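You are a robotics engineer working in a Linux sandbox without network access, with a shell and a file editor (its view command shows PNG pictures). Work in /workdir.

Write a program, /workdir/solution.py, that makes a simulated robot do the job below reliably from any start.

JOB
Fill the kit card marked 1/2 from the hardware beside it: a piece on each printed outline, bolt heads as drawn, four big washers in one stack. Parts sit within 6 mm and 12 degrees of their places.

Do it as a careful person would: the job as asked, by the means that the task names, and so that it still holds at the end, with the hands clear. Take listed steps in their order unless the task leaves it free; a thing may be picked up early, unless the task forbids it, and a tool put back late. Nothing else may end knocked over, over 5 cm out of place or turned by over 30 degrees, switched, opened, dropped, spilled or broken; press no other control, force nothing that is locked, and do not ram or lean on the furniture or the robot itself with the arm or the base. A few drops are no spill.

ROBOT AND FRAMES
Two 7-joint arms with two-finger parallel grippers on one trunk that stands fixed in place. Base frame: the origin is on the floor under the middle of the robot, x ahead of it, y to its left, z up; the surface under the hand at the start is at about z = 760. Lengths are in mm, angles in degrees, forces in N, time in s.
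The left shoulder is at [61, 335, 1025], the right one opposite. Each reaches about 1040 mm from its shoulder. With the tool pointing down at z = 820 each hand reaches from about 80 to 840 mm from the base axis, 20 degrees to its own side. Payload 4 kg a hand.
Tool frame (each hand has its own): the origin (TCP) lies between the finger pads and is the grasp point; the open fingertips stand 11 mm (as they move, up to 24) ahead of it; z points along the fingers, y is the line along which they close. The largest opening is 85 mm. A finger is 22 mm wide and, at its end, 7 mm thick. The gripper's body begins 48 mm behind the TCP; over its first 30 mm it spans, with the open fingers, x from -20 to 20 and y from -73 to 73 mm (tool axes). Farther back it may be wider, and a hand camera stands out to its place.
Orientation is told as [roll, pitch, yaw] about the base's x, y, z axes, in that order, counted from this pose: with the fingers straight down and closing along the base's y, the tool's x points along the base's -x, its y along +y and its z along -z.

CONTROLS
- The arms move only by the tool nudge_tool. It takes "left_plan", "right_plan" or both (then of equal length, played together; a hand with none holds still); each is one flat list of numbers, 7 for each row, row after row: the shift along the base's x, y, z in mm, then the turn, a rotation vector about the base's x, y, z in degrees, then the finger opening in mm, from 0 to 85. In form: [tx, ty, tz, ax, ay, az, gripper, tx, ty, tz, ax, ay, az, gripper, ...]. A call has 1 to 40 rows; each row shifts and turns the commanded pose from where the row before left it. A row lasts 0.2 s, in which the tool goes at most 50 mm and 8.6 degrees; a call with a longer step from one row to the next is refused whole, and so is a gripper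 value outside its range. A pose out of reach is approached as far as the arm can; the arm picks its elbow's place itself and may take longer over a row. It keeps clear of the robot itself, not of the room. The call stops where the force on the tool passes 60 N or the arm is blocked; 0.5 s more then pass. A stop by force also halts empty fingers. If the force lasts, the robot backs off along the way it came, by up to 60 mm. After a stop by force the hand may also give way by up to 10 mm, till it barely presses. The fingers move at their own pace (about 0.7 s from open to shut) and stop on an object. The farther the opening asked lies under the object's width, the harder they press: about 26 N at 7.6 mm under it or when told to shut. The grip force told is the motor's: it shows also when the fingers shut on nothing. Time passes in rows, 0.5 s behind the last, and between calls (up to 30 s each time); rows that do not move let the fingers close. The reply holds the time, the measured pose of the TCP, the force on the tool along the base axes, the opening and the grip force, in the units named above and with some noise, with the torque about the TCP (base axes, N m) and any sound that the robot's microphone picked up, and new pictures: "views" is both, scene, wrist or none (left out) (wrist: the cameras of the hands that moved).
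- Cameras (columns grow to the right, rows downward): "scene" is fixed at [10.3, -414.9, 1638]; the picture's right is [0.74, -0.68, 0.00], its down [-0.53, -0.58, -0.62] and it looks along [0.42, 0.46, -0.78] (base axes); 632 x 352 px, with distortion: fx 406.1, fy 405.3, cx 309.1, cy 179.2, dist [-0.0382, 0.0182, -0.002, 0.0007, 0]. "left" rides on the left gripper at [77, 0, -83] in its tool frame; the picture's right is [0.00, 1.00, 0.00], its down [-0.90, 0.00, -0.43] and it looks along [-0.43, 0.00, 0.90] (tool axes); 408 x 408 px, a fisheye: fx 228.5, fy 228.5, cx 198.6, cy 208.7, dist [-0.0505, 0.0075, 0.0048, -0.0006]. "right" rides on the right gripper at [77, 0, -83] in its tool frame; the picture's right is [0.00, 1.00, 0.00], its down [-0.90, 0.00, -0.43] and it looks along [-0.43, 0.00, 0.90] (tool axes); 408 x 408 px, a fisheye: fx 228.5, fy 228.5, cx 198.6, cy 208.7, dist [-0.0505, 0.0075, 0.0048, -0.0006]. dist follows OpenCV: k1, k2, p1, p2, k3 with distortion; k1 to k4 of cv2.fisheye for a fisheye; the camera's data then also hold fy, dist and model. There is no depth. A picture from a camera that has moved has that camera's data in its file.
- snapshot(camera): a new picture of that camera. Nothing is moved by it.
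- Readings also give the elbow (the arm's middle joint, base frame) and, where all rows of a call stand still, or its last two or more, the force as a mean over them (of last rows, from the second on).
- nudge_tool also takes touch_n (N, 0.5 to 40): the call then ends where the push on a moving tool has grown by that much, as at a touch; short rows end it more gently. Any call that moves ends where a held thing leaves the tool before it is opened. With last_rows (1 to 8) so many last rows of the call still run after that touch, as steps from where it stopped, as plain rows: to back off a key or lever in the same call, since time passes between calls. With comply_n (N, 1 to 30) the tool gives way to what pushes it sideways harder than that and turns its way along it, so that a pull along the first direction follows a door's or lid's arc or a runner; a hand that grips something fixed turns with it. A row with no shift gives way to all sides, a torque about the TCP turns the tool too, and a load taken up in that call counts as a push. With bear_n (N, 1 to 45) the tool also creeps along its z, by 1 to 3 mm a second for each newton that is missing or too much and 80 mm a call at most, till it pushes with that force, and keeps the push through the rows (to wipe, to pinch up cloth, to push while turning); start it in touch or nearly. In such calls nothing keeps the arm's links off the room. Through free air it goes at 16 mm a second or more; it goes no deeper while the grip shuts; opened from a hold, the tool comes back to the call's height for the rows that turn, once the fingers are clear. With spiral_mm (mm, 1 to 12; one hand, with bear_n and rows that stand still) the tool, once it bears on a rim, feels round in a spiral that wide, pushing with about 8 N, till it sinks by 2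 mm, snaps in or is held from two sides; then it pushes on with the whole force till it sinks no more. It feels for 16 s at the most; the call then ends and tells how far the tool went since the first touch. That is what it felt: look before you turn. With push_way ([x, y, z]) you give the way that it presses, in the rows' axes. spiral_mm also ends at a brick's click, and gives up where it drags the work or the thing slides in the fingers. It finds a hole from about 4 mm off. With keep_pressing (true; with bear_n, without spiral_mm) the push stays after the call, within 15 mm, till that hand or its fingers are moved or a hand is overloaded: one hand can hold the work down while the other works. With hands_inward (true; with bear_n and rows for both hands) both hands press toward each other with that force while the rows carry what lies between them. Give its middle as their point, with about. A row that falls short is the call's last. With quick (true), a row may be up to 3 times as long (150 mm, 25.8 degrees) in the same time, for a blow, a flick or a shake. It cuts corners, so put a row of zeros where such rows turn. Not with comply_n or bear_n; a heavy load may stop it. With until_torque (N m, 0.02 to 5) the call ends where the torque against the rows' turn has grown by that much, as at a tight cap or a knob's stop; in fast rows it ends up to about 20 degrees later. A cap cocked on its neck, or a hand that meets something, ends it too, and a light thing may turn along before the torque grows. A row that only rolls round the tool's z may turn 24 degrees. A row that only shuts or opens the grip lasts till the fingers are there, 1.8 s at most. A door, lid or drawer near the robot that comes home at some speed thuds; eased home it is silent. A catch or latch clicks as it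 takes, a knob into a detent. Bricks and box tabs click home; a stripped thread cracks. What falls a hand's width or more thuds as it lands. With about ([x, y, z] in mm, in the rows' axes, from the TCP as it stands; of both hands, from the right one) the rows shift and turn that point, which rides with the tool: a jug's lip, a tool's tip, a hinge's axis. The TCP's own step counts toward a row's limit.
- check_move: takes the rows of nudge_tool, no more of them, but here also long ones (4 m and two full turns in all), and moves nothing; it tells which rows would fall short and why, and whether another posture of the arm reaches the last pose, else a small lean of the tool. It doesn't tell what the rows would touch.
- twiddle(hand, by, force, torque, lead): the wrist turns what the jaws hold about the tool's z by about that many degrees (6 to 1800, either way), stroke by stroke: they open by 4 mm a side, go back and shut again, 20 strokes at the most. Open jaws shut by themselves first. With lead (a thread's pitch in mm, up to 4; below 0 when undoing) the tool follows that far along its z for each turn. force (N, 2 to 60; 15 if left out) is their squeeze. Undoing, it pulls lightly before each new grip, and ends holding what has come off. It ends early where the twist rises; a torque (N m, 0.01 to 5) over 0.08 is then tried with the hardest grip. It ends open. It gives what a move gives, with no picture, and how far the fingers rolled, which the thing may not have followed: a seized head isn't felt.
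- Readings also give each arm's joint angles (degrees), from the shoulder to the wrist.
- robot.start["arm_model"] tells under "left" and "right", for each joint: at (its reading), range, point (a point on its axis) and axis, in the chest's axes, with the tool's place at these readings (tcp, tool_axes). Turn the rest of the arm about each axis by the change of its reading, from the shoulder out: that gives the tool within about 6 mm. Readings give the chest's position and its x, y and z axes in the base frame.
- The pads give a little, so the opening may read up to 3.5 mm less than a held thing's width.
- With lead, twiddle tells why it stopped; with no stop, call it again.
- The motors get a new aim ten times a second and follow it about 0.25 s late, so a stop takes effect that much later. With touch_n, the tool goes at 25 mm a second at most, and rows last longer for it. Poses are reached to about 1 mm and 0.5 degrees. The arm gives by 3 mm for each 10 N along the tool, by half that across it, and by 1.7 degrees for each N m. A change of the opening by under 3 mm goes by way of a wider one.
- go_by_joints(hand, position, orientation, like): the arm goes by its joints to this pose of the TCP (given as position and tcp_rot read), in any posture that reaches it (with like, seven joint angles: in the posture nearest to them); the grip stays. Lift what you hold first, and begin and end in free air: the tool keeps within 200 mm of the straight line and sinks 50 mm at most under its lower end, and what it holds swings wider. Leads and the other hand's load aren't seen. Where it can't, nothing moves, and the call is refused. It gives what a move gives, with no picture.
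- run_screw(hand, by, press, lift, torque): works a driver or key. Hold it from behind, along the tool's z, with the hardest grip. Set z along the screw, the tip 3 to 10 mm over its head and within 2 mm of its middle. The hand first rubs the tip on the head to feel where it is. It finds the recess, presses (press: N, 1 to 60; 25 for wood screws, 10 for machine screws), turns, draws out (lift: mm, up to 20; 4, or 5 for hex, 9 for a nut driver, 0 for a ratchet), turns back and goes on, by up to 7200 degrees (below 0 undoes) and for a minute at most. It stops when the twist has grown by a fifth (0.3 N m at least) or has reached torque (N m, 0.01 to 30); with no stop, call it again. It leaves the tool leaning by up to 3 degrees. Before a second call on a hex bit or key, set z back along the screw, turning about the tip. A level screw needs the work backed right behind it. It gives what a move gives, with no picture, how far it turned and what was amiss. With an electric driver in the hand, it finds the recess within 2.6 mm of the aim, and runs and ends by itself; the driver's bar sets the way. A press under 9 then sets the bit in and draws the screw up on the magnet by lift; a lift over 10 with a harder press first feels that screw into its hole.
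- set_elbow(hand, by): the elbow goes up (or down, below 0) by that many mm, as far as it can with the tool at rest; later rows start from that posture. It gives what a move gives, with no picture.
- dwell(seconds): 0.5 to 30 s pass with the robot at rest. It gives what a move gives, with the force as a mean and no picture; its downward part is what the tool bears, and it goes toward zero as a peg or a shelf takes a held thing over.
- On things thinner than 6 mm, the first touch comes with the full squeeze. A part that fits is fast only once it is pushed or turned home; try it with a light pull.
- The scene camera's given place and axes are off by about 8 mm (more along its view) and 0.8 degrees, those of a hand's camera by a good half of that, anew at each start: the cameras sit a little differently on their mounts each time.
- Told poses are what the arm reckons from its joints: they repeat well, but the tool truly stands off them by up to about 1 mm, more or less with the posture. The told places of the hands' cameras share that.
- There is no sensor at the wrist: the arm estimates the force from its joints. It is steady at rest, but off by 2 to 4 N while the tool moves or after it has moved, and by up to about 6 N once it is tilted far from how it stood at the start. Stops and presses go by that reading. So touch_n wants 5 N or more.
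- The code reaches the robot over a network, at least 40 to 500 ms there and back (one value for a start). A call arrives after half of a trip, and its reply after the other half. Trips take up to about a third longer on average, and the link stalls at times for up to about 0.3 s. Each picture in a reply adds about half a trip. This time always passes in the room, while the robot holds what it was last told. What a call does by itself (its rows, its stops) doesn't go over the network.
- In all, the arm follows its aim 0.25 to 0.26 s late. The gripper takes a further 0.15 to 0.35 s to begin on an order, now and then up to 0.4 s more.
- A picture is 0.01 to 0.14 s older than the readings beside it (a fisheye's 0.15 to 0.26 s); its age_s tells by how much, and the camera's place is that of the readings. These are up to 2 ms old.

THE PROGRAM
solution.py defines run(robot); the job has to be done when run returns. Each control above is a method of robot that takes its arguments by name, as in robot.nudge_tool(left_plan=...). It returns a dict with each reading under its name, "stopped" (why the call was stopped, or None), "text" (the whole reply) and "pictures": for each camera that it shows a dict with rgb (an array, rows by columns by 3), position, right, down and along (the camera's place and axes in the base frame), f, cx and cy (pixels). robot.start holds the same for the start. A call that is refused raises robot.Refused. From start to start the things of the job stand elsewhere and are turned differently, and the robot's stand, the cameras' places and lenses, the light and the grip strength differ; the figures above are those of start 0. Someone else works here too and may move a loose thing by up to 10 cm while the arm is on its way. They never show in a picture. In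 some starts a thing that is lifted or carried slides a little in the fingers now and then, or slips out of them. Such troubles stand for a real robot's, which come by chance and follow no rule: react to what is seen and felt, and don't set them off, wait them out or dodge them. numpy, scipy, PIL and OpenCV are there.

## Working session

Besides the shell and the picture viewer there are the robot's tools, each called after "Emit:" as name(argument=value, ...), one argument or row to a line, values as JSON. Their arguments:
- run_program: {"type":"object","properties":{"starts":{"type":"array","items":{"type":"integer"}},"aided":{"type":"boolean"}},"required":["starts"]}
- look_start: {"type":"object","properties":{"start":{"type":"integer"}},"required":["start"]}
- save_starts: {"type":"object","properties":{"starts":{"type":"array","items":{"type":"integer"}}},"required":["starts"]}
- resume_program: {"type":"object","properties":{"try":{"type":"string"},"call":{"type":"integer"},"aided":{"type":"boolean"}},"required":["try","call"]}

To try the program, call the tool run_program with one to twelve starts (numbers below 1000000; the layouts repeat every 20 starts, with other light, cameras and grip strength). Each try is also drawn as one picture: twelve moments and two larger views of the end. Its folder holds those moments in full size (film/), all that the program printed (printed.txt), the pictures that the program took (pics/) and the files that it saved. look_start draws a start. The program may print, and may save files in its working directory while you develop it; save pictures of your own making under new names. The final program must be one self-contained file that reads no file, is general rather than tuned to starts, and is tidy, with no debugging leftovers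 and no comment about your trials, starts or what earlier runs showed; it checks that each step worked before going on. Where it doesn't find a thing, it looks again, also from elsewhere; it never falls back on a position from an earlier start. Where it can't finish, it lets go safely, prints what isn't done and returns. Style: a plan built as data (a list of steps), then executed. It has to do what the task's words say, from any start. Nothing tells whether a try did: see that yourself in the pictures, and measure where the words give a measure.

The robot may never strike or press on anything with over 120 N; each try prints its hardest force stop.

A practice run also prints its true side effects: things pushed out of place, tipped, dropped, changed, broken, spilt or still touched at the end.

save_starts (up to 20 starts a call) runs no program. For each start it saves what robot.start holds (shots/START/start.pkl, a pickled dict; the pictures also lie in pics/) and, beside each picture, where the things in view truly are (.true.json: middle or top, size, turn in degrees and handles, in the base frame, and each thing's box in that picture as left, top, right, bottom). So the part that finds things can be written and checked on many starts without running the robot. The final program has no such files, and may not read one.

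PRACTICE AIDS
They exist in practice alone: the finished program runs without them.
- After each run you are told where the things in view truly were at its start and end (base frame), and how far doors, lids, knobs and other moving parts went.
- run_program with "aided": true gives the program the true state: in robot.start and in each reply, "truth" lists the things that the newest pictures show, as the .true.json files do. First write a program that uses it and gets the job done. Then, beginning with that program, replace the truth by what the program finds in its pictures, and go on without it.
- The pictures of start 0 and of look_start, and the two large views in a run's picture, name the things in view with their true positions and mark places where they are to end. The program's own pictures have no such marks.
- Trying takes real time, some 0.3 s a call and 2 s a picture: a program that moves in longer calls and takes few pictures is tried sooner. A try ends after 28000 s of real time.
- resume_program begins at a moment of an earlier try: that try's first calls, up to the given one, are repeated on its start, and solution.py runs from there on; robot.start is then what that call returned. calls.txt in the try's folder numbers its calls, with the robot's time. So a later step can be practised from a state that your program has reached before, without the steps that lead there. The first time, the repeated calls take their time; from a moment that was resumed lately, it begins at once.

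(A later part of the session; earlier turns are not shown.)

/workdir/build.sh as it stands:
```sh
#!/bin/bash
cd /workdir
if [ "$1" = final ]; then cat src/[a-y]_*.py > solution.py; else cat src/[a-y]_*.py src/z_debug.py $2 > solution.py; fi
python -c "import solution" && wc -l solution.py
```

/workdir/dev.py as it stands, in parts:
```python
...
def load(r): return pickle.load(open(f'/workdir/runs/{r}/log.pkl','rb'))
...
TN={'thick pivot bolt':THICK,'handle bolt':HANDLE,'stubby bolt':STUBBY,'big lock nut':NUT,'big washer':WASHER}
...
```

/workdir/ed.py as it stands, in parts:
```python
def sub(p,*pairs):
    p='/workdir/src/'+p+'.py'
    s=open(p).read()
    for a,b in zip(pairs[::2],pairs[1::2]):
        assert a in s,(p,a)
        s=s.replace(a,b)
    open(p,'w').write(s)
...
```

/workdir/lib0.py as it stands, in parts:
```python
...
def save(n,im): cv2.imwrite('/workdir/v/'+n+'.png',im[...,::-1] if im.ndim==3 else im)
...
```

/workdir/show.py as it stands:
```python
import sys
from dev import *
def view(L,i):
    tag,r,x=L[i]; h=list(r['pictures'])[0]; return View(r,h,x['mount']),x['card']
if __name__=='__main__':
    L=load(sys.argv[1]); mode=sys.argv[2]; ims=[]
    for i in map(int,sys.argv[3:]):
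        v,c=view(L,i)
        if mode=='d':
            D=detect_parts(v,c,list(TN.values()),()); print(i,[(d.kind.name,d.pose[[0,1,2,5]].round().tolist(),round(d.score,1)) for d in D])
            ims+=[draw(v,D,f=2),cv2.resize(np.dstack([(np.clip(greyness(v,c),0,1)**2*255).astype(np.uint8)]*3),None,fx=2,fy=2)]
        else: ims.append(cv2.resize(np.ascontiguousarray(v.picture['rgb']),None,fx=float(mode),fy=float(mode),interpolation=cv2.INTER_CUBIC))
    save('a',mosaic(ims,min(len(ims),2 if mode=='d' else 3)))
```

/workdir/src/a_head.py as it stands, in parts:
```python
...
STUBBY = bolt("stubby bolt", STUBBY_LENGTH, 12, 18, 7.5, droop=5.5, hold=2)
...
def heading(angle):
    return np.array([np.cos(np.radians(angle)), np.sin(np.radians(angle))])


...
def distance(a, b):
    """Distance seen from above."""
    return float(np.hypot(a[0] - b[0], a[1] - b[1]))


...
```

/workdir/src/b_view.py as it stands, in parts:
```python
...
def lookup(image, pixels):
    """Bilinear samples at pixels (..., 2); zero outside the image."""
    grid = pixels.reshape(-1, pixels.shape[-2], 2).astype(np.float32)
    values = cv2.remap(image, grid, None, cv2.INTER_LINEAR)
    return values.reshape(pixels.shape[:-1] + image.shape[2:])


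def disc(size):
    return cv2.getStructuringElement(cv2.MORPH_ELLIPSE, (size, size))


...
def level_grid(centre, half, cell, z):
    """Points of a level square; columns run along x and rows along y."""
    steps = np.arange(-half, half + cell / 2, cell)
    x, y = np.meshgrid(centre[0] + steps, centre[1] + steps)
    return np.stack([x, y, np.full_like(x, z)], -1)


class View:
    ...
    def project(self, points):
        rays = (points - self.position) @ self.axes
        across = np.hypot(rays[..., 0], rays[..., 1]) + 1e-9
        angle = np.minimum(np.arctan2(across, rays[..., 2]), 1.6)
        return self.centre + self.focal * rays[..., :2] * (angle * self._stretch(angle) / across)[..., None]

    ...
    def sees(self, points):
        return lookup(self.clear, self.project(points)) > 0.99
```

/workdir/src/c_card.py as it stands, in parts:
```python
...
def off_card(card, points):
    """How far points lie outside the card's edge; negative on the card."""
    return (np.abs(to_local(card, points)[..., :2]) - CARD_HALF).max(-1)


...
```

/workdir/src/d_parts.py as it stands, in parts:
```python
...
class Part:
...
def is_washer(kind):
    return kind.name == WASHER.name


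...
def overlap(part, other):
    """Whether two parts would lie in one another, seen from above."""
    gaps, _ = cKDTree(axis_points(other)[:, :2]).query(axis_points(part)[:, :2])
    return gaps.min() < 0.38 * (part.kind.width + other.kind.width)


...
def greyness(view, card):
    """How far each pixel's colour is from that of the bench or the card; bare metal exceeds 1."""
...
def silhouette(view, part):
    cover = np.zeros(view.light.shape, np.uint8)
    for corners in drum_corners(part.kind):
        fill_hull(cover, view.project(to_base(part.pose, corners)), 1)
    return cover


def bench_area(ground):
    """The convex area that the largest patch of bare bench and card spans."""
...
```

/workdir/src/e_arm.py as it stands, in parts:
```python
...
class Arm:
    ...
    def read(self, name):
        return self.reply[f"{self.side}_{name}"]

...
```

```bash
cd /workdir; cat src/c_card.py src/d_parts.py
```

```text
# ---------------------------------------------------------------- the card

def box_line_points():
    """Points along the printed boxes, and the direction across the line at each."""
    points, normals = [], []
    for left, bottom, right, top in CARD_BOXES:
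        for u in np.arange(left + 4, right - 3, 5):
            points += [(u, bottom, 0), (u, top, 0)]
            normals += [(0, 1, 0)] * 2
        for v in np.arange(bottom + 4, top - 3, 4):
            points += [(left, v, 0), (right, v, 0)]
            normals += [(1, 0, 0)] * 2
    return np.array(points, float), np.array(normals, float)


LINE_POINTS, LINE_NORMALS = box_line_points()


def off_card(card, points):
    """How far points lie outside the card's edge; negative on the card."""
    return (np.abs(to_local(card, points)[..., :2]) - CARD_HALF).max(-1)


def edge_points(card):
    grid = to_base(card, level_grid((0, 0), 120, 3.0, 0.0).reshape(-1, 3))
    return grid[np.abs(off_card(card, grid) + 4) < 4]


def trace_lines(view, card, reach):
    """Which of the box points have a dark line within reach, and that line's pixels."""
    step, flank = 0.2, 9
    across = np.arange(-reach - flank * step, reach + (flank + 0.5) * step, step)
    along = LINE_NORMALS[:, None, None, [1, 0, 2]] * np.linspace(-2, 2, 5)[:, None]
    points = LINE_POINTS[:, None, None] + LINE_NORMALS[:, None, None] * across[:, None, None] + along
    pixels = view.project(to_base(card, points.reshape(len(points), -1, 3)))
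    light = lookup(view.light, pixels).reshape(points.shape[:3]).mean(2)
    before, line, after = light[:, :-2 * flank], light[:, flank:-flank], light[:, 2 * flank:]
    best = (before + after - 2 * line).argmax(1)
    rows = np.arange(len(best))
    depth = (np.minimum(before, after) - line)[rows, best]
    found = ((depth > 0.04) & (np.abs(before - after)[rows, best] < 0.3) & (best > 0)
             & (best < line.shape[1] - 1) & (lookup(view.clear, pixels).min(1) > 0.99))
    return found, pixels.reshape(*points.shape[:3], 2)[rows, best + flank, 2][found]


def line_errors(view, card, found, pixels):
    seen = to_local(card, view.on_level(pixels, card[2]))
    return ((seen - LINE_POINTS[found]) * LINE_NORMALS[found]).sum(1)


def fit_card(view, guess, calibrated=True):
    """The card's pose near a guess, and the share of the printed lines in view that agree with it.
    To a camera that is not yet calibrated the card may seem to lie at another height."""
    def ink(poses):
        return lookup(view.ink, view.project(to_base(poses, LINE_POINTS[::3]))).mean(1)

    heights = [CARD_Z] if calibrated else CARD_Z + np.arange(-24, 25, 4)
    starts = [np.r_[view.slide(guess[:3], height), guess[3:]] for height in heights]
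    fits = [climb(ink, start, [7.5, 7.5, 0, 0, 0, 3], [1.5, 1.5, 1, 1, 1, 1], rounds=1) for start in starts]
    card = max(fits, key=lambda fit: fit[1])[0]
    free = np.eye(6)[[0, 1, 5] if calibrated else [0, 1, 2, 5]]
    found, pixels = trace_lines(view, card, 2.0)
    if found.sum() < 30:
        return card, 0.0
    fit = least_squares(lambda x: line_errors(view, card + x @ free, found, pixels), np.zeros(len(free)),
                        loss="cauchy", f_scale=0.3)
    card = card + fit.x @ free
    agreeing = LINE_NORMALS[found][np.abs(fit.fun) < 0.7].sum(0)[:2]
    in_view = LINE_NORMALS[view.sees(to_base(card, LINE_POINTS))].sum(0)[:2]
    return card, float((agreeing / np.maximum(in_view, 35)).min())


def white_rectangles(view, count=3):
    """Poses of the likeliest card-sized white patches, the best first."""
    cell = 4.0
    grid = level_grid(view.position, 560, cell, CARD_Z)
    pixels = view.project(grid)
    clear = lookup(view.clear, pixels)
    colour = lookup(view.colour, pixels)
    warmth = colour[..., 0] - colour[..., 2]
    bright = np.percentile(colour[..., 2][clear > 0.5], 98)
    neutral = np.median(warmth[(clear > 0.5) & (colour[..., 2] > bright - 0.25)])
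    white = np.clip((colour[..., 2] - bright + 0.8) / 0.4, 0, 1) * (np.abs(warmth - neutral) < 0.22)
    evidence = ((2 * white - 1) * clear).astype(np.float32)
    patch = level_grid((0, 0), 184, cell, 0.0)
    turns = np.arange(0, 180, 3)
    scores = []
    for turn in turns:
        outside = off_card(np.array([0, 0, 0, 0, 0, turn], float), patch)
        kernel = np.select([outside < -16, outside < 0, outside < 16], [0.3, 1.0, -1.0], 0.0)
        scores.append(cv2.filter2D(evidence, -1, kernel.astype(np.float32), borderType=cv2.BORDER_CONSTANT))
    best, best_turn = np.max(scores, 0), turns[np.argmax(scores, 0)]
    for _ in range(count):
        peak = np.unravel_index(best.argmax(), best.shape)
        yield np.r_[grid[peak], 0, 0, best_turn[peak]]
        best[np.linalg.norm(grid - grid[peak], axis=-1) < 60] = -np.inf


def find_card(view, last=None, calibrated=True, needed=0.45):
    """The card's pose, or None where no patch in view bears the print of card 1/2."""
    if last is not None:
        card, share = fit_card(view, last, calibrated)
        if share >= needed:
            return card
    for patch in white_rectangles(view):
        fits = [fit_card(view, guess, calibrated) for guess in (patch, patch + HALF_TURN)]
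        card, share = max(fits, key=lambda fit: fit[1])
        if share >= needed:
            return card
    return None


def calibrate_mount(sightings):
    """The camera mount and card pose that make (view, card) pairs agree, and the worst view's error."""
    free = np.eye(6)[[0, 1, 5]]
    first = at_height(sightings[0][1], CARD_Z)
    prior = np.r_[[0.05] * 3, [0.5] * 3]

    def corrected(x):
        return [(view.remounted(x[:6]), first + x[6:] @ free) for view, _ in sightings]

    def errors(x):
        return [line_errors(*sighting, *trace) for sighting, trace in zip(corrected(x), traces)]

    x, estimates = np.zeros(9), sightings
    for loss in ("soft_l1", "cauchy"):
        traces = [trace_lines(view, card, 1.6) for view, card in estimates]
        if min(found.sum() for found, _ in traces) < 60:
            return x[:6], first, np.inf
        x = least_squares(lambda x: np.concatenate(errors(x) + [x[:6] * prior]), x, loss=loss, f_scale=0.3).x
        estimates = corrected(x)
    return x[:6], estimates[0][1], max(np.percentile(np.abs(error), 80) for error in errors(x))


# ---------------------------------------------------------------- the parts

HINT = 0.55  # edge score from which a pale washer is worth a close look
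LEANING_LEVELS = (BENCH_Z + 8, BENCH_Z + 15)


@dataclass(eq=False)
class Part:
    kind: Kind
    pose: np.ndarray
    score: float = 0.0


def is_bolt(kind):
    return kind.period == 360


def is_washer(kind):
    return kind.name == WASHER.name


def resting_pose(kind, place, yaw, surface):
    return np.array([place[0], place[1], surface + kind.rest, 0, kind.droop, yaw], float)


def circle(kind, sides, radius, level):
    """Corners of a regular polygon round the part's axis, in the part's axes."""
    a, b = radius * heading(np.arange(sides) * 360 / sides)
    level = np.full(sides, float(level))
    return np.stack([level, a, b] if is_bolt(kind) else [a, b, level], 1)


def drum_corners(kind):
    return [np.vstack([circle(kind, sides, radius, end) for end in ends]) for sides, radius, *ends in kind.drums]


def outline(view, kind, pose):
    """Points on the part's visible edges (in its own axes), their outward directions in the
    picture, and weights that give the edges along and across a bolt an equal say."""
    def pixels(points):
        return view.project(to_base(pose, points))

    sight = Rotation.align_vectors([[0, 0, 1]], [pose[:3] - view.position])[0]

    def flat(points):
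        rays = sight.apply(to_base(pose, points) - view.position)
        return (200 * rays[:, :2] / rays[:, 2:]).astype(np.float32)

    hulls = [corners[cv2.convexHull(flat(corners), returnPoints=False)[:, 0]] for corners in drum_corners(kind)]
    loops = [(hull, kind.border, kind.border, [h for h in hulls if h is not hull]) for hull in hulls]
    loops += [(circle(kind, 32, radius, level), near, far, []) for radius, level, near, far in kind.rings]
    camera = to_local(pose, view.position)
    points, normals, weights, edges = [], [], [], []
    for corners, near, far, covers in loops:
        sides = np.roll(corners, -1, 0) - corners
        counts = np.ceil(np.linalg.norm(sides, axis=1) / 3.5).astype(int)
        steps = np.repeat(sides / counts[:, None], counts, 0)
        loop = corners[0] + np.cumsum(steps, 0) - steps / 2
        tangents = pixels(loop + steps / 2) - pixels(loop - steps / 2)
        lengths = np.linalg.norm(tangents, axis=1) + 1e-9
        winding = np.sign(cv2.contourArea(flat(corners), oriented=True))
        edge = np.where(((camera - loop) * loop)[:, :2].sum(1, keepdims=True) > 0, near, far)
        shown = edge.any(1)
        for cover in map(flat, covers):
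            shown &= [cv2.pointPolygonTest(cover, tuple(map(float, p)), False) < 0 for p in flat(loop)]
        points.append(loop[shown])
        normals.append((winding * tangents[:, ::-1] * [1, -1] / lengths[:, None])[shown])
        weights.append(lengths[shown])
        edges.append(edge[shown])
    points, normals, weights, edges = map(np.concatenate, (points, normals, weights, edges))
    if is_bolt(kind):
        (_, _, _, neck), (_, _, _, tip) = kind.drums
        groups = np.digitize(points[:, 0], [neck + 0.1, tip - 0.1])
        weights = weights * (np.array([0.4, 0.4, 0.2]) / np.maximum(np.bincount(groups, weights, 3), 1))[groups]
    return points, normals, edges * weights[:, None] / weights.sum()


def edge_scorer(views, kind, pose):
    """A function that rates poses near the given one by how well their edges show in the views."""
    outlines = [outline(view, kind, pose) for view in views]

    def score(poses):
        total = 0.0
        for view, (points, normals, weights) in zip(views, outlines):
            slopes = lookup(view.slopes, view.project(to_base(poses, points)))
            across = slopes[..., 0::2] * normals[:, :1] + slopes[..., 1::2] * normals[:, 1:]
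            tint, light, unprinted = np.moveaxis(np.arcsinh(across / [0.012, 0.04, 0.04]), -1, 0)
            cues = (tint, light, np.abs(unprinted))
            total = total + sum(cue @ weight for cue, weight in zip(cues, weights.T))
        return total / len(views)

    return score


def head_shine(views, kind, pose):
    """How much lighter the top of a bolt's head is than its thread."""
    (_, head, start, _), (_, shank, _, end) = kind.drums
    tops = np.array([[(x + inward * step, radius * side, 0.85 * radius)
                      for step in (2, 4, 6) for side in np.linspace(-0.65, 0.65, 7)]
                     for x, inward, radius in ((start, 1, head), (end, -1.5, shank))])
    light = np.mean([lookup(view.light, view.project(to_base(pose, tops))).mean(1) for view in views], 0)
    return float(np.clip(light[0] - light[1], -0.4, 0.4))


def fit_part(views, guess, reach):
    """The part refitted within reach of the guess, and a bolt farther along its axis."""
    kind, pose = guess.kind, guess.pose
    length = kind.drums[-1][3] - kind.drums[0][2]
    swing, swing_step = (min(16, 150 * reach / length), 150 / length) if is_bolt(kind) else (0, 1)
    pose, _ = climb(edge_scorer(views, kind, pose), pose, [reach, reach, 0, 0, 0, swing],
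                    [1, 1, 1, 1, 1, swing_step], rounds=2)
    if is_bolt(kind):
        slid = pose + np.outer(np.arange(-24, 25), [*heading(pose[5]), 0, 0, 0, 0])
        pose = slid[edge_scorer(views, kind, pose)(slid).argmax()]
    turns = range(-30, 30, 2) if kind is NUT else [0]
    starts = [pose + [0, 0, 0, 0, 0, turn] for turn in turns]
    fits = [climb(edge_scorer(views, kind, start), start, [0.8, 0.8, 0, 0, 0, swing and swing_step],
                  [0.4, 0.4, 1, 1, 1, swing_step / 2], rounds=2) for start in starts]
    pose, score = max(fits, key=lambda fit: fit[1])
    return Part(kind, pose, score + (0.5 * head_shine(views, kind, pose) if is_bolt(kind) else 0))


def confirm_part(views, guess, reach):
    """The part as it lies near the guess, a bolt either way round; None where there is none."""
    fit = fit_part(views, guess, reach)
    if is_bolt(guess.kind):
        flipped = fit_part(views, Part(guess.kind, fit.pose + HALF_TURN), 6)
        fit = flipped if flipped.score > fit.score + 0.15 else fit
    return fit if fit.score > fit.kind.sure else None


def triangulate(views, view, part):
    """A part found in one view, confirmed in all that show it. They tell, too, whether a washer
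    lies on the bench or on the ridge, or leans on the strip between them."""
    views = best_views(views, part)
    if not views:
        return None
    if part.kind is WASHER:
        fits = {level: fit_part(views, Part(WASHER, np.r_[view.slide(part.pose[:3], level + 1.5), 0, 0, 0]), 3)
                for level in (BENCH_Z, RIDGE_Z, *LEANING_LEVELS)}
        part = fits[max(fits, key=lambda level: fits[level].score - 0.2 * (level in LEANING_LEVELS))]
    return confirm_part(views, part, 3)


def surface_points(part):
    """Points all over a part, a few mm apart."""
    rings = [circle(part.kind, min(sides, 12), radius, level) for sides, radius, start, end in part.kind.drums
             for level in np.linspace(start, end, int((end - start) / 6) + 2)]
    return to_base(part.pose, np.vstack(rings))


def axis_points(part):
    """Points along a bolt, or the middle of a round part."""
    half = part.kind.drums[-1][3] - 4 if is_bolt(part.kind) else 0
    return to_base(part.pose, np.linspace([-half, 0, 0], [half, 0, 0], int(half / 3) + 1))


def overlap(part, other):
    """Whether two parts would lie in one another, seen from above."""
    gaps, _ = cKDTree(axis_points(other)[:, :2]).query(axis_points(part)[:, :2])
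    return gaps.min() < 0.38 * (part.kind.width + other.kind.width)


def best_views(views, part):
    """The views that show the whole part, and not too flatly."""
    return [view for view in views if view.sees(surface_points(part)).mean() > 0.95
            and distance(view.position, part.pose) < 0.85 * (view.position[2] - part.pose[2])]


def merit(part):
    """Ranks rival fits; a long bolt goes before the shorter one that fits a piece of it."""
    return (part.score - 1) * max(part.kind.drums[-1][3], 20) ** 0.5


def greyness(view, card):
    """How far each pixel's colour is from that of the bench or the card; bare metal exceeds 1."""
    ground = view.ground(CARD_Z)
    near = (view.clear > 0) & (np.linalg.norm((ground - view.position)[..., :2], axis=-1) < 300)
    paper = off_card(card, ground) < 3
    warmth = blur(view.colour[..., 0] - view.colour[..., 2], 0.7)
    result = np.zeros_like(warmth)
    for area, tint, usual, step in ((~paper, warmth, 70, 0.5), (paper, blur(view.redness, 1.2), 55, 0.05)):
        if (near & area).any():
            result[area] = (np.percentile(tint[near & area], usual) - tint[area]) / step
    return result * view.clear


def likely_places(blob, grid, kind):
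    """Where the kind's footprint covers a blob best, as (place, yaw); both ways round for a bolt."""
    cell = grid[0, 1, 0] - grid[0, 0, 0]
    half = np.array([kind.drums[-1][3], kind.width / 2]) if is_bolt(kind) else np.full(2, kind.width / 2)
    if blob.sum() * cell ** 2 < half.prod():
        return []
    patch = level_grid((0, 0), cell * np.ceil((half[0] + 5) / cell), cell, 0.0)[..., :2]
    best = (0.3, None, None)
    for yaw in np.arange(0, 180, 250 / half[0]) if is_bolt(kind) else [0]:
        local = np.abs(patch @ np.stack([heading(yaw), heading(yaw + 90)], 1))
        outside = (local - half).max(-1) if is_bolt(kind) else np.abs(np.hypot(*local.T).T - half[0] + 3.5) - 3.5
        inside, band = outside < 0, (outside > 1.5) & (outside < 5) & (local.max(-1) > 8)
        kernel = (inside / inside.sum() - 0.5 * band / band.sum()).astype(np.float32)
        cover = cv2.filter2D(blob.astype(np.float32), -1, kernel, borderType=cv2.BORDER_CONSTANT)
        if cover.max() > best[0]:
            best = (cover.max(), grid[np.unravel_index(cover.argmax(), cover.shape)], yaw)
    _, place, yaw = best
    return [] if place is None else [(place, yaw + flip) for flip in ((0, 180) if is_bolt(kind) else (0,))]


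def guesses_for(view, card, kinds, blob, grid):
    for kind in kinds:
        for place, yaw in likely_places(blob, grid, kind):
            on_card = off_card(card, place) < 0
            for surface in [CARD_Z] if on_card else [BENCH_Z, RIDGE_Z] if kind is WASHER else [BENCH_Z]:
                look = PALE_WASHER if kind is WASHER and on_card else kind
                yield Part(look, resting_pose(kind, view.slide(place, surface + kind.rest), yaw, surface))


def silhouette(view, part):
    cover = np.zeros(view.light.shape, np.uint8)
    for corners in drum_corners(part.kind):
        fill_hull(cover, view.project(to_base(part.pose, corners)), 1)
    return cover


def bench_area(ground):
    """The convex area that the largest patch of bare bench and card spans."""
    ground = cv2.morphologyEx(ground.astype(np.uint8), cv2.MORPH_OPEN, disc(5))
    patches, _ = cv2.findContours(ground, cv2.RETR_EXTERNAL, cv2.CHAIN_APPROX_SIMPLE)
    area = np.zeros_like(ground)
    if patches:
        fill_hull(area, max(patches, key=cv2.contourArea), 1)
    return cv2.erode(area, disc(3))


def detect_parts(view, card, kinds, known):
    """Parts of these kinds that lie wholly in the picture, apart from the known ones. A grey patch
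    counts only where it has bench or card round it and such parts account for most of it."""
    cell = 1.5
    grey = greyness(view, card)
    metal = (grey > 1).astype(np.uint8)
    grid = level_grid(view.position, 1.2 * (view.position[2] - BENCH_Z), cell, BENCH_Z + 12)
    pixels = view.project(grid)
    bench = bench_area((lookup(grey, pixels) < 0.6) & view.sees(grid))
    cut_off = cv2.erode(view.sees(grid).astype(np.uint8), disc(5), borderValue=0) == 0

    def erase(part):
        metal[cv2.dilate(silhouette(view, part), disc(7)) > 0] = 0

    def explain(blob, window):
        found, area = [], blob.sum()
        while len(found) < 4:
            fits = [fit_part([view], guess, 6) for guess in guesses_for(view, card, kinds, blob, grid[window])]
            fits = [fit for fit in fits if fit.score > SURE and metal[silhouette(view, fit) > 0].mean() > 0.25]
            if not fits:
                break
            found.append(max(fits, key=merit))
            erase(found[-1])
            blob = blob & (lookup(metal, pixels[window]) > 0)
        return found if blob.sum() < 0.35 * area else []

    for part in known:
        erase(part)
    joined = cv2.morphologyEx(lookup(metal, pixels) & bench, cv2.MORPH_CLOSE, disc(3))
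    count, labels, stats, _ = cv2.connectedComponentsWithStats(joined)
    parts = []
    for label in range(1, count):
        left, top, width, height, area = stats[label]
        window = np.s_[max(top - 8, 0):top + height + 8, max(left - 8, 0):left + width + 8]
        blob = labels[window] == label
        if not 120 < area * cell ** 2 < 9000 or cut_off[window][blob].any():
            continue
        around = np.greater(*(cv2.dilate(blob.astype(np.uint8), disc(size)) for size in (17, 9)))
        if np.percentile(lookup(grey, pixels[window])[around], 50) < 0.6:
            parts += explain(blob, window)
    return parts


def pale_washers(views, card, poses, reach):
    """The best fit near each pose, the likeliest first. The card's own edge is left out of the views."""
    views = [view.masked(off_card(card, view.ground(CARD_Z)) < -4) for view in views]
    return sorted((fit_part(views, Part(PALE_WASHER, pose), reach) for pose in poses), key=merit, reverse=True)


def washer_hints(views, card, known):
    """The places on the card's free ground that look most like a washer."""
    tiles = to_base(card, np.array(list(itertools.product(range(-105, 106, 30), range(-75, 76, 30), [0])), float))
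    hints = []
    for fit in pale_washers(views, card, [resting_pose(WASHER, tile, 0, CARD_Z) for tile in tiles], 15):
        if fit.score > HINT and not any(overlap(fit, part) for part in known + hints):
            hints.append(fit)
    return hints


def askew_washer(view, card, top, leeway):
    """A washer that reaches over the stack, but lies farther than leeway from the place of its top."""
    around = [top + [x, y, 0, 0, 0, 0] for x, y in itertools.product((-20, 0, 20), repeat=2)]
    for fit in pale_washers([view], card, around, 10):
        if fit.score > fit.kind.sure and leeway < distance(fit.pose, top) < WASHER.width + 2:
            return Part(fit.kind, resting_pose(WASHER, fit.pose, 0, CARD_Z), fit.score)
    return None


def strip_points(first, last):
    """Points on the strip's ridge and foot, as far as it may run on beyond two washers that it carries."""
    half = STRIP_LENGTH - 25 - distance(first, last) / 2
    profile = ((-22, 11), (-14, 11), (-7, 20), (0, 20), (7, 20), (14, 11), (22, 11))
    points = [(along, across, height) for along in np.arange(-half, half + 1, 5) for across, height in profile]
    return to_base(np.r_[(first + last)[:2] / 2, BENCH_Z, 0, 0, bearing(last - first)], np.reshape(points, (-1, 3)))


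def bin_points(view, card):
    """Points on the walls of the blue and red bins, whose rims overhang their feet."""
    grid = level_grid(view.position, 300, 3.0, BENCH_Z)
    red, green, blue = np.moveaxis(lookup(view.colour, view.project(grid)), -1, 0)
    bench = view.sees(grid) & (off_card(card, grid) > 3)
    wood = bench & (off_card(card, grid) < 30)
    redness, blueness = (tint - np.median(tint[wood]) for tint in (red - green, blue - green))
    bins = (bench & ((redness > 0.3) | (blueness > 0.48)) & (grid[..., 0] > card[0] + 90)).astype(np.uint8)
    core = cv2.morphologyEx(bins * ((redness > 0.42) | (blueness > 0.6)), cv2.MORPH_OPEN, disc(3))
    bins = cv2.dilate(cv2.morphologyEx(bins, cv2.MORPH_OPEN, disc(3)) & cv2.dilate(core, disc(15)), disc(9))
    rim = bins > cv2.erode(bins, disc(3))
    return np.vstack([grid[rim] + [0, 0, height] for height in (30, 50, 70, 90)])
```

```bash
cd /workdir; cat src/e_arm.py src/z_debug.py; cat sabotage.py sab_m.py; cat t_free.py; cat ed.py; cat ev.py
```

```text
# ---------------------------------------------------------------- the arms

SHOULDER = np.array([60.0, 330.0, 1025.0])
WRIST = np.array([[0.0, 0.0, 309.5]])  # in the axes of the upright hand
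REACH = (250.0, 725.0)  # from the shoulder to the wrist
TRAVEL_Z = BENCH_Z + 66  # the fingers, and what they hold, pass over every part
ROW_TURN = 8.2
MOST_ROWS = 40
UPRIGHT_ELBOW = [0, 10, 0, 105, 0, 65, 0]


class Mishap(Exception):
    """A step did not go as intended."""


def rows_needed(change, stride):
    return np.maximum(np.linalg.norm(change[..., :3], axis=-1) / stride,
                      np.linalg.norm(change[..., 3:], axis=-1) / ROW_TURN)


class Arm:
    """One arm. Its aim is the pose last asked for, with the yaw counted on as the wrist winds."""

    def __init__(self, robot, side):
        self.robot, self.side, self.reply = robot, side, robot.start
        self.sign = 1 if side == "left" else -1
        self.shoulder = SHOULDER * [1, self.sign, 1]
        self.aim = self.measured_pose()
        self.opening = 85.0
        self.mount = np.zeros(6)
        self.calibrated = False

    def read(self, name):
        return self.reply[f"{self.side}_{name}"]

    def easy_yaw(self, place):
        """The yaw at which the wrist is in the middle of its range."""
        return bearing(place[:2] - self.shoulder[:2]) + 180

    def measured_pose(self):
        pose = np.r_[self.read("position"), self.read("tcp_rot")]
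        wound = self.easy_yaw(pose) - self.sign * self.read("joint angles")[6]
        pose[5] = wound + wrap(pose[5] - wound)
        return pose

    def overreach(self, poses):
        span = np.linalg.norm(to_base(poses, WRIST)[..., 0, :] - self.shoulder, axis=-1)
        return np.abs(span - np.clip(span, *REACH))

    def within_reach(self, pose):
        """The pose, shifted toward or away from the shoulder as far as is needed."""
        outward = [*heading(self.easy_yaw(pose)), 0, 0, 0, 0]
        poses = pose + np.outer(sorted(range(-300, 301, 5), key=abs), outward)
        return poses[self.overreach(poses).argmin()]

    def move(self, *poses, opening=None, stride=45.0, rest=0, touch=None, exact=True, views="none"):
        """Go through the poses, easing in and out of each. With touch, the move may end early."""
        self.opening = self.opening if opening is None else opening
        path = [self.aim]
        for pose in poses:
            count = int(rows_needed(pose - path[-1], stride)) + 1
            path += list(path[-1] + np.outer(np.r_[np.arange(0.5, count) / count, 1], pose - path[-1]))
        path = np.array(path + path[-1:] * rest)
        turns = (rotation(path[1:]) * rotation(path[:-1]).inv()).as_rotvec(degrees=True)
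        rows = np.c_[np.diff(path[:, :3], axis=0), turns, np.full(len(turns), self.opening)]
        for first in range(0, len(rows), MOST_ROWS):
            call = {f"{self.side}_plan": rows[first:first + MOST_ROWS].ravel().tolist(),
                    "views": views if first + MOST_ROWS >= len(rows) else "none"}
            try:
                self.reply = self.robot.nudge_tool(**call, **({"touch_n": touch} if touch else {}))
            except self.robot.Refused as refusal:
                self.aim = self.measured_pose()
                raise Mishap(f"a move was refused ({refusal})") from refusal
            if self.reply["stopped"]:
                break
        miss = self.measured_pose() - path[-1]
        arrived = not self.reply["stopped"] and np.abs(miss).max() < 4
        self.aim = path[-1] + miss * (0.5 if arrived else 1.0)
        if not touch and (self.reply["stopped"] or exact and not arrived):
            raise Mishap(f"the {self.side} hand stopped short ({self.reply['stopped'] or 'out of reach'})")

    def is_twisted(self):
        """Whether the upper arm has rolled so far that a shoulder joint may soon meet its stop."""
        return abs(self.read("joint angles")[2]) > 80

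    def untwist(self, pose):
        """Go to a pose in free air, with the elbow upright if that can be had."""
        try:
            self.reply = self.robot.go_by_joints(hand=self.side, position=pose[:3].tolist(),
                                                 orientation=wrap(pose[3:]).tolist(), like=UPRIGHT_ELBOW)
            self.aim = self.measured_pose()
        except self.robot.Refused:
            self.move(pose, exact=False)

    def look(self, *poses, **how):
        self.move(*poses, rest=2, views="wrist", **how)
        if self.side not in self.reply["pictures"]:
            self.reply = {**self.reply, "pictures": self.robot.snapshot(camera=self.side)["pictures"]}
        return View(self.reply, self.side, self.mount)

    def lower(self, pose, stride=4.0):
        """Go down gently; tells how far above the pose the hand came to rest."""
        self.move(pose, stride=stride, rest=1, touch=8)
        return self.read("position")[2] - pose[2]

    def rise(self, z=TRAVEL_Z):
        if self.aim[2] < z - 2:
            self.move(at_height(self.aim, z), stride=20, exact=False)

    def set_fingers(self, opening):
        self.move(opening=opening, rest=1, exact=False)

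    def let_go(self):
        self.set_fingers(min(self.read("gripper_width") + 7, 85))

    def is_holding(self):
        return self.read("gripper_force") > 2 and self.read("gripper_width") > 1.5

    def check_hold(self, width):
        apart = self.read("gripper_width")
        if not -3.5 < apart - width < 1.8:
            raise Mishap(f"the fingers are {apart:.0f} mm apart where {width:.0f} mm were due")




# ======== development hook
import pickle as _pk, time as _time, sys as _sys, traceback as _tb
_run = run
_LOG = []
_OUT = []
def _say(*a):
    _OUT.append(' '.join(str(x) for x in a))
class _Spy:
    def __init__(s, robot):
        s.robot = robot; s.Refused = robot.Refused; s.start = robot.start; _LOG.append(('start', robot.start, None)); s.truth = []
    def __getattr__(s, name):
        def call(**k):
            f = _sys._getframe(1); names = []
            while f is not None:
                n = f.f_code.co_name
                if n in ('execute', 'run'): break
                if n not in ('move', '<listcomp>', 'w'): names.append(n)
                f = f.f_back
            tag = '/'.join(names[::-1][-3:])
            k = _sabotage(s, tag, k)
            r = _after(s, getattr(s.robot, name)(**k))
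            h = 'left' if 'left_plan' in k or k.get('camera', k.get('hand')) == 'left' else 'right'
            j = _JOB[0]
            _LOG.append((tag, r, dict(mount=j.arms[h].mount, card=j.card)))
            if name != 'snapshot':
                _say(len(_LOG) - 1, tag, h[0], r['time_s'], r[h + '_position'], r[h + '_tcp_rot'], 'J', np.round(r[h + '_joint angles']).astype(int).tolist(), 'F', r[h + '_contact_force'], 'w', r[h + '_gripper_width'], r['stopped'] or '', 'PIC' if r['pictures'] else '')
            return r
        return call
def _sabotage(s, tag, k):
    return k
def _after(s, r):
    return r
_JOB = []
_init = Job.__init__
def _i(self, robot):
    _JOB.append(self); _init(self, robot)
Job.__init__ = _i
def _fmt(x):
    if isinstance(x, Part): return f'{x.kind.name}{np.round(x.pose[[0,1,2,5]],1).tolist()}:{x.score:.2f}'
    if isinstance(x, np.ndarray): return str(np.round(x, 1).tolist())
    if isinstance(x, (list, tuple)): return '(' + ', '.join(map(_fmt, x)) + ')'
    if isinstance(x, float): return f'{x:.2f}'
    return str(x)
def _trace(name):
    f = globals()[name]
    def w(*a, **k):
        t = _time.process_time(); r = f(*a, **k); _say('    ', name, _fmt(r), f'{_time.process_time()-t:.1f}s'); return r
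    globals()[name] = w
for _n in ('fit_card', 'calibrate_mount', 'confirm_part', 'detect_parts', 'plan_grasp', 'askew_washer'): _trace(_n)
def run(robot):
    del _LOG[:], _OUT[:], _JOB[:]
    try:
        _run(_Spy(robot))
    except Exception:
        _tb.print_exc(file=_sys.stdout)
    finally:
        j = _JOB[0]
        for s, p in j.placed.items():
            t = j.target(s); _say('BELIEF', s.name, _fmt(to_local(j.card, p.pose[:3])[:2] - [s.u, s.v]), _fmt(float(wrap(p.pose[5] - t[5], s.kind.period))))
        print('calls', len(_LOG), 'pics', sum(bool(r['pictures']) for _, r, _ in _LOG))
        _pk.dump(_LOG, open('log.pkl', 'wb')); open('out.txt', 'w').write('\n'.join(_OUT) + '\n')
# fault injection for practice only
_S = {}
_P = dict(drop=0.22, most=3, card=0.0, part=0.0, only=None)
def _state(s):
    if _S.get('spy') is not s:
        _S.clear(); _S.update(spy=s, rng=np.random.default_rng(int(np.asarray(s.start['pictures']['left']['rgb'], np.int64).sum())), n=0, phase=None, stop=False, shifts=0)
    return _S
def _sabotage(s, tag, k):
    S = _state(s); rng = S['rng']; j = _JOB[0]
    h = 'left' if 'left_plan' in k else 'right'
    if h + '_plan' not in k: return k
    if j.card is not None and j.arms[h].calibrated and S['shifts'] < 2 and tag.endswith(('transfer/rise', 'count_stack/rise')) and rng.random() < _P['card']:
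        S['shifts'] += 1; d = heading(rng.uniform(90, 270)) * rng.uniform(20, 100)
        j.set_card(j.card + [*d, 0, 0, 0, rng.uniform(-10, 10)]); print('INJECT card belief', len(_LOG), d.round())
    if tag.endswith('take/set_fingers'):
        S['phase'] = rng.choice(_P.get('phases', ['rise', 'look', 'look', 'lower'])) if S['n'] < _P['most'] and rng.random() < _P['drop'] else None
    elif S['phase'] and tag.endswith('transfer/' + S['phase']) and j.arms[h].is_holding() and (_P['only'] is None or any(abs(j.arms[h].read('gripper_width') - w) < 2 for w in _P['only'])):
        rows = np.array(k[h + '_plan']).reshape(-1, 7); w = j.arms[h].read('gripper_width')
        i = int(rng.integers(0, len(rows) - (4 if S['phase'] != 'rise' else 1)))
        rows = np.vstack([rows, np.zeros((4, 7))])[:i + 4]; rows[i:, 6] = w + 6
        rows = np.vstack([rows, [[0, 0, 8, 0, 0, 0, w + 6]] * 3, np.zeros((3, 7))])[-40:]
        print('INJECT drop', len(_LOG), S['phase'], i, 'w', w)
        S.update(phase=None, n=S['n'] + 1, stop=True)
        return {h + '_plan': rows.ravel().tolist(), 'views': 'none'}
    return k
def _after(s, r):
    if _S.get('stop'):
        _S['stop'] = False; return {**r, 'stopped': 'injected: the held thing left'}
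    return r
_transfer = Job.transfer
def transfer(self, arm, part, slot):
    rng = _S['rng']
    if rng.random() < _P['part']:
        d = heading(rng.uniform(0, 360)) * rng.uniform(10, 100); part.pose[:2] += d; print('INJECT part belief', len(_LOG), part.kind.name, d.round())
    return _transfer(self, arm, part, slot)
transfer.__code__ = transfer.__code__.replace(co_name='w')
Job.transfer = transfer
_P.update(drop=0.2, most=2, card=0.06, part=0.1)
import sys,re
from dev import *
from show import view
K={k.name:k for k in TN.values()}
def loose_metal(view,card,part,others,size=51):
    own=silhouette(view,part)
    known=cv2.dilate(np.max([own]+[silhouette(view,o) for o in others],0),disc(11))
    metal=cv2.morphologyEx((greyness(view,card)>1).astype(np.uint8),cv2.MORPH_OPEN,disc(3))
    m=metal*(cv2.dilate(own,disc(size))>known)
    return m.sum()/own.sum(),m
R=[];ims=[]
for d in sorted(sum([glob.glob(f'runs/{a}*') for a in sys.argv[1:]],[])):
    if not os.path.exists(d+'/log.pkl'): continue
    run=d[5:]; L=load(run); O=open(d+'/out.txt').read().split('\n')
    for a,l in enumerate(O):
        if not re.match(r'\d+ transfer/look_down_on/look',l): continue
        m=re.match(r'\s+confirm_part ([a-z ]+)(\[.*\])',O[a+1])
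        if not m: continue
        i=int(l.split()[0]); k=K[m[1]]; x,y,z,yaw=eval(m[2]); part=Part(k,np.array([x,y,z,0,k.droop,yaw])); v,c=view(L,i)
        T=[Part(TN[t['name']],np.array([*t['centre'],0,TN[t['name']].droop,t['yaw']],float)) for t in L[i][1]['truth'] if t['name'] in TN]
        real=any(t.kind is k and distance(t.pose,part.pose)<8 for t in T)
        f,mask=loose_metal(v,c,part,[t for t in T if not overlap(t,part) or is_washer(t.kind)])
        R.append((k.name,real,off_card(c,part.pose[:3])<0,f,mask.sum()))
        if (f>0.12)==real:
            im=v.picture['rgb'].copy(); im[mask>0]=im[mask>0]//2+[127,0,0]; im=cv2.resize(cv2.getRectSubPix(im,(200,200),tuple(map(float,v.project(part.pose[None,:3])[0]))),None,fx=1.3,fy=1.3)
            cv2.putText(im,f'{run[1:3]}/{run[-2:]} {i} {k.name[:4]} {real} {f:.2f}',(4,14),0,0.5,(255,255,0),1); ims.append(im)
for key in sorted({r[:3] for r in R}):
    Q=np.array([r[3:] for r in R if r[:3]==key]); print(key,len(Q),np.round(np.percentile(Q[:,0],[0,50,95,100]),2).tolist(),np.percentile(Q[:,1],[0,50,95,100]))
save('a',mosaic(ims[::max(1,len(ims)//18)][:18],6))
def sub(p,*pairs):
    p='/workdir/src/'+p+'.py'
    s=open(p).read()
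    for a,b in zip(pairs[::2],pairs[1::2]):
        assert a in s,(p,a)
        s=s.replace(a,b)
    open(p,'w').write(s)
def between(p,a,b,new):
    p='/workdir/src/'+p+'.py'
    s=open(p).read(); i=s.index(a); j=s.index(b,i+1) if b else len(s)
    open(p,'w').write(s[:i]+new+s[j:])
import sys,glob
from dev import *
def judge(T):
    c=tcard(T); out=[]; ok=True
    if c is None: return False,'no card'
    P=[(TN[t['name']],to_local(c,np.array(t['centre'],float)),wrap(t['yaw']-c[5]),t.get('tilt',0)) for t in T if t['name'] in TN]
    for s in SLOTS:
        Q=sorted([p for p in P if p[0] is s.kind],key=lambda p:distance(p[1],(s.u,s.v)))[:s.pieces]
        if len(Q)<s.pieces: ok=False; out.append(s.name+' UNSEEN')
        for n,(k,p,y,tilt) in enumerate(sorted(Q,key=lambda q:q[1][2])):
            d=distance(p,(s.u,s.v)); a=0 if k is WASHER else wrap(y-s.turn,k.period); dz=p[2]-k.rest-3*n
            bad=d>6 or abs(a)>12 or abs(dz)>1.6 or abs(wrap(tilt,60 if is_bolt(k) else 180))>12; ok&=not bad
            out.append(f"{s.name[:2]} {d:.1f}"+(f"/{a:.0f}" if k is not WASHER else '')+(f' BAD(z{dz:.0f},t{tilt})' if bad else ''))
    return ok,' '.join(out)
def events(L):
    last={}; ev=[]
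    for i,(tag,r,_) in enumerate(L):
        for t in r.get('truth',[]):
            if t['name'] in('pivot hardware card','washer strip','reject bin','small washer bin'):
                p=np.r_[t['centre'][:2],t['yaw']]
                if t['name'] in last and np.abs(last[t['name']]-p).max()>1.5: ev.append((i,t['name'],(p-last[t['name']]).tolist()))
                last[t['name']]=p
        if r.get('stopped') and 'count_stack' not in tag: ev.append((i,tag,r['stopped'][:60]))
    return ev
if __name__=='__main__':
    for d in sorted(sum([glob.glob(f'/workdir/runs/{a}*') for a in sys.argv[1:]],[])):
        L=pickle.load(open(d+'/log.pkl','rb'))
        full=[r['truth'] for _,r,_ in L if sum(t['name'] in TN for t in r.get('truth',[]))==13]
        print(d.split('/')[-1],*(judge(full[-1]) if full else ''),events(L))
        print('    probes',[r['right_position'][2] for t,r,_ in L if t.endswith('count_stack/lower')])
        for h in('left','right'):
            J=np.array([r[h+'_joint angles'] for _,r,_ in L[5:]]); print('   ',h[0],J.min(0).round().astype(int),J.max(0).round().astype(int),end='')
        print('  untwists',sum('untwist' in t for t,_,_ in L))
```

```bash
cd /workdir; cp -r src src_bak3; cat > /tmp/e1.py <<'E'
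from ed import sub, between
sub('f_plan','''    choices = itertools.product((0, 5, -5, 10, -10, 15, -15), (0, 4, -2), ((1, 0), (-1, 180)))
''','''    shifts = (0, 4, -2) if kind is STUBBY else (0, 4, -2, 14, -14, 26, -22)
    choices = itertools.product((0, 5, -5, 10, -10, 15, -15), shifts, ((1, 0), (-1, 180)))
''','''        style = (20 * (abs(grip.roll) + abs(pitch)) + 8 * abs(abs(grip.hold) - abs(kind.hold))
                 + 500 * max(0.3 * kind.rest - depth, 0))
''','''        off_balance = abs(grip.hold - kind.hold * heading(grip.turns[0])[0])
        style = 20 * (abs(grip.roll) + abs(pitch)) + 8 * off_balance + 500 * max(0.3 * kind.rest - depth, 0)
''')
sub('d_parts','''def pale_washers(''','''def adjoining_metal(view, card, part, known):
    """How much metal of no known part is joined to this one, as a share of its own area."""
    grid = level_grid(part.pose, 120, 1.0, part.pose[2])
    pixels = view.project(grid)
    grey = lookup(greyness(view, card), pixels)
    own, *others = (lookup(silhouette(view, each), pixels) for each in (part, *known))
    metal = cv2.morphologyEx((grey > 1) & bench_area((grey < 0.6) & view.sees(grid)), cv2.MORPH_OPEN, disc(5))
    _, labels = cv2.connectedComponents(metal | own)
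    joined = np.isin(labels, labels[own > 0])
    return (joined & (cv2.dilate(own, disc(41)) > cv2.dilate(sum(others, own), disc(9)))).sum() / own.sum()


def pale_washers(''')
E
PYTHONPATH=. python /tmp/e1.py; ./build.sh; cat dev.py | head -30
cat > t_free2.py <<'E'
import sys,re,time
from dev import *
from show import view
K={k.name:k for k in TN.values()}
R=[];ims=[]
for d in sorted(sum([glob.glob(f'runs/{a}*') for a in sys.argv[1:]],[])):
    if not os.path.exists(d+'/log.pkl'): continue
    run=d[5:]; L=load(run); O=open(d+'/out.txt').read().split('\n')
    for a,l in enumerate(O):
        if not re.match(r'\d+ transfer/look_down_on/look',l): continue
        m=re.match(r'\s+confirm_part ([a-z ]+)(\[.*\])',O[a+1])
        if not m: continue
        i=int(l.split()[0]); k=K[m[1]]; x,y,z,yaw=eval(m[2]); part=Part(k,np.array([x,y,z,0,k.droop,yaw]))
        if is_washer(k): continue
        v,c=view(L,i)
        T=[Part(TN[t['name']],np.array([*t['centre'],0,TN[t['name']].droop,t['yaw']],float)) for t in L[i][1]['truth'] if t['name'] in TN]
        real=any(t.kind is k and distance(t.pose,part.pose)<8 for t in T)
        t0=time.process_time(); f=adjoining_metal(v,c,part,[t for t in T if not overlap(t,part) or is_washer(t.kind)]); dt=time.process_time()-t0
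        g=adjoining_metal(v,c,part,[])
        R.append((k.name,real,bool(off_card(c,part.pose[:3])<0),f,g,dt))
        if (f>0.04 and real) or not real:
            im=v.picture['rgb'].copy(); im=cv2.resize(cv2.getRectSubPix(im,(200,200),tuple(map(float,v.project(part.pose[None,:3])[0]))),None,fx=1.3,fy=1.3)
            cv2.putText(im,f'{run[1:3]}/{run[-2:]} {i} {k.name[:4]} {real} {f:.2f}',(4,14),0,0.5,(255,255,0),1); ims.append(im)
for key in sorted({r[:3] for r in R}):
    Q=np.array([r[3:] for r in R if r[:3]==key]); print(key,len(Q),np.round(np.percentile(Q[:,0],[0,50,95,100]),2).tolist(),np.round(np.percentile(Q[:,1],[0,50,95,100]),2).tolist(),Q[:,2].max().round(2))
save('a',mosaic(ims[::max(1,len(ims)//18)][:18],6))
E
ls runs | cut -c1-3 | uniq -c | tail -14; time python t_free2.py 01 02
```

```text
1418 solution.py
import glob,pickle,time,os
for f in sorted(glob.glob('/workdir/src/[a-y]_*.py')): exec(compile(open(f).read(),f,'exec'))
from lib0 import save,grid as mosaic
np.set_printoptions(suppress=True,precision=1,linewidth=200)
def load(r): return pickle.load(open(f'/workdir/runs/{r}/log.pkl','rb'))
def tcard(T):
    t=[t for t in T if 'pivot hardware card' in t['name']]
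    return np.array([*t[0]['centre'][:2],763,0,0,t[0]['yaw']]) if t else None
def cerr(c,t): return None if c is None or t is None else np.array([c[0]-t[0],c[1]-t[1],wrap(c[5]-t[5])])
TN={'thick pivot bolt':THICK,'handle bolt':HANDLE,'stubby bolt':STUBBY,'big lock nut':NUT,'big washer':WASHER}
def tparts(T):
    out=[]
    for t in T:
        if t['name'] in TN:
            k=TN[t['name']]; z=t['centre'][2]
            levels=np.array([760,763,766,769,772,780] if k is WASHER else [760,763])+k.rest
            zz=levels[np.abs(levels-z).argmin()]
            if abs(zz-z)<1.3 and abs(t['tilt']-k.droop)<2: out.append(Part(k,np.array([*t['centre'][:2],zz,0,k.droop,t['yaw']])))
    return out
def draw(v,parts,c=None,half=45,f=4,cols=((255,0,0),(0,255,0))):
    im=cv2.resize(np.ascontiguousarray(v.picture['rgb']),None,fx=f,fy=f,interpolation=cv2.INTER_CUBIC)
    for i,p in enumerate(parts):
        for q in v.project(to_base(p.pose,outline(v,p.kind,p.pose)[0])): cv2.circle(im,tuple(np.round((q+.5)*f-.5).astype(int).tolist()),1,cols[i%len(cols)],-1)
    if c is None: return im
    c=v.project(c[:3]); return cv2.getRectSubPix(im,(2*half*f,2*half*f),tuple(c*f))
      4 013
      6 014
      1 015
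      1 016
      4 017
      4 018
      4 019
      1 020
      1 021
      1 022
      4 023
      4 024
      4 025
      5 026
('handle bolt', False, False) 1 [1.4, 1.4, 1.4, 1.4] [1.4, 1.4, 1.4, 1.4] 0.05
('handle bolt', True, False) 63 [0.0, 0.0, 0.0, 0.0] [0.0, 0.0, 0.0, 0.0] 0.09
('handle bolt', True, True) 11 [0.0, 0.0, 0.0, 0.0] [0.0, 0.22, 0.27, 0.27] 0.05
('lock nut', False, False) 2 [0.0, 0.0, 0.0, 0.0] [0.0, 0.0, 0.0, 0.0] 0.05
('lock nut', True, False) 124 [0.0, 0.0, 0.0, 0.0] [0.0, 0.0, 0.0, 0.0] 0.1
('lock nut', True, True) 13 [0.0, 0.0, 0.0, 0.0] [0.0, 0.0, 0.0, 0.0] 0.09
('stubby bolt', False, True) 5 [0.23, 0.3, 0.36, 0.36] [0.52, 0.58, 0.98, 1.02] 0.08
('stubby bolt', True, False) 244 [0.0, 0.0, 0.0, 0.0] [0.0, 0.0, 0.0, 0.0] 0.1
('stubby bolt', True, True) 9 [0.0, 0.0, 0.0, 0.0] [0.0, 0.0, 0.34, 0.57] 0.09
('thick bolt', True, False) 124 [0.0, 0.0, 0.0, 0.0] [0.0, 0.0, 0.0, 0.0] 0.1
('thick bolt', True, True) 6 [0.0, 0.0, 0.0, 0.0] [0.0, 0.0, 0.0, 0.0] 0.07
real	1m25.316s
user	1m21.256s
sys	0m3.743s
```

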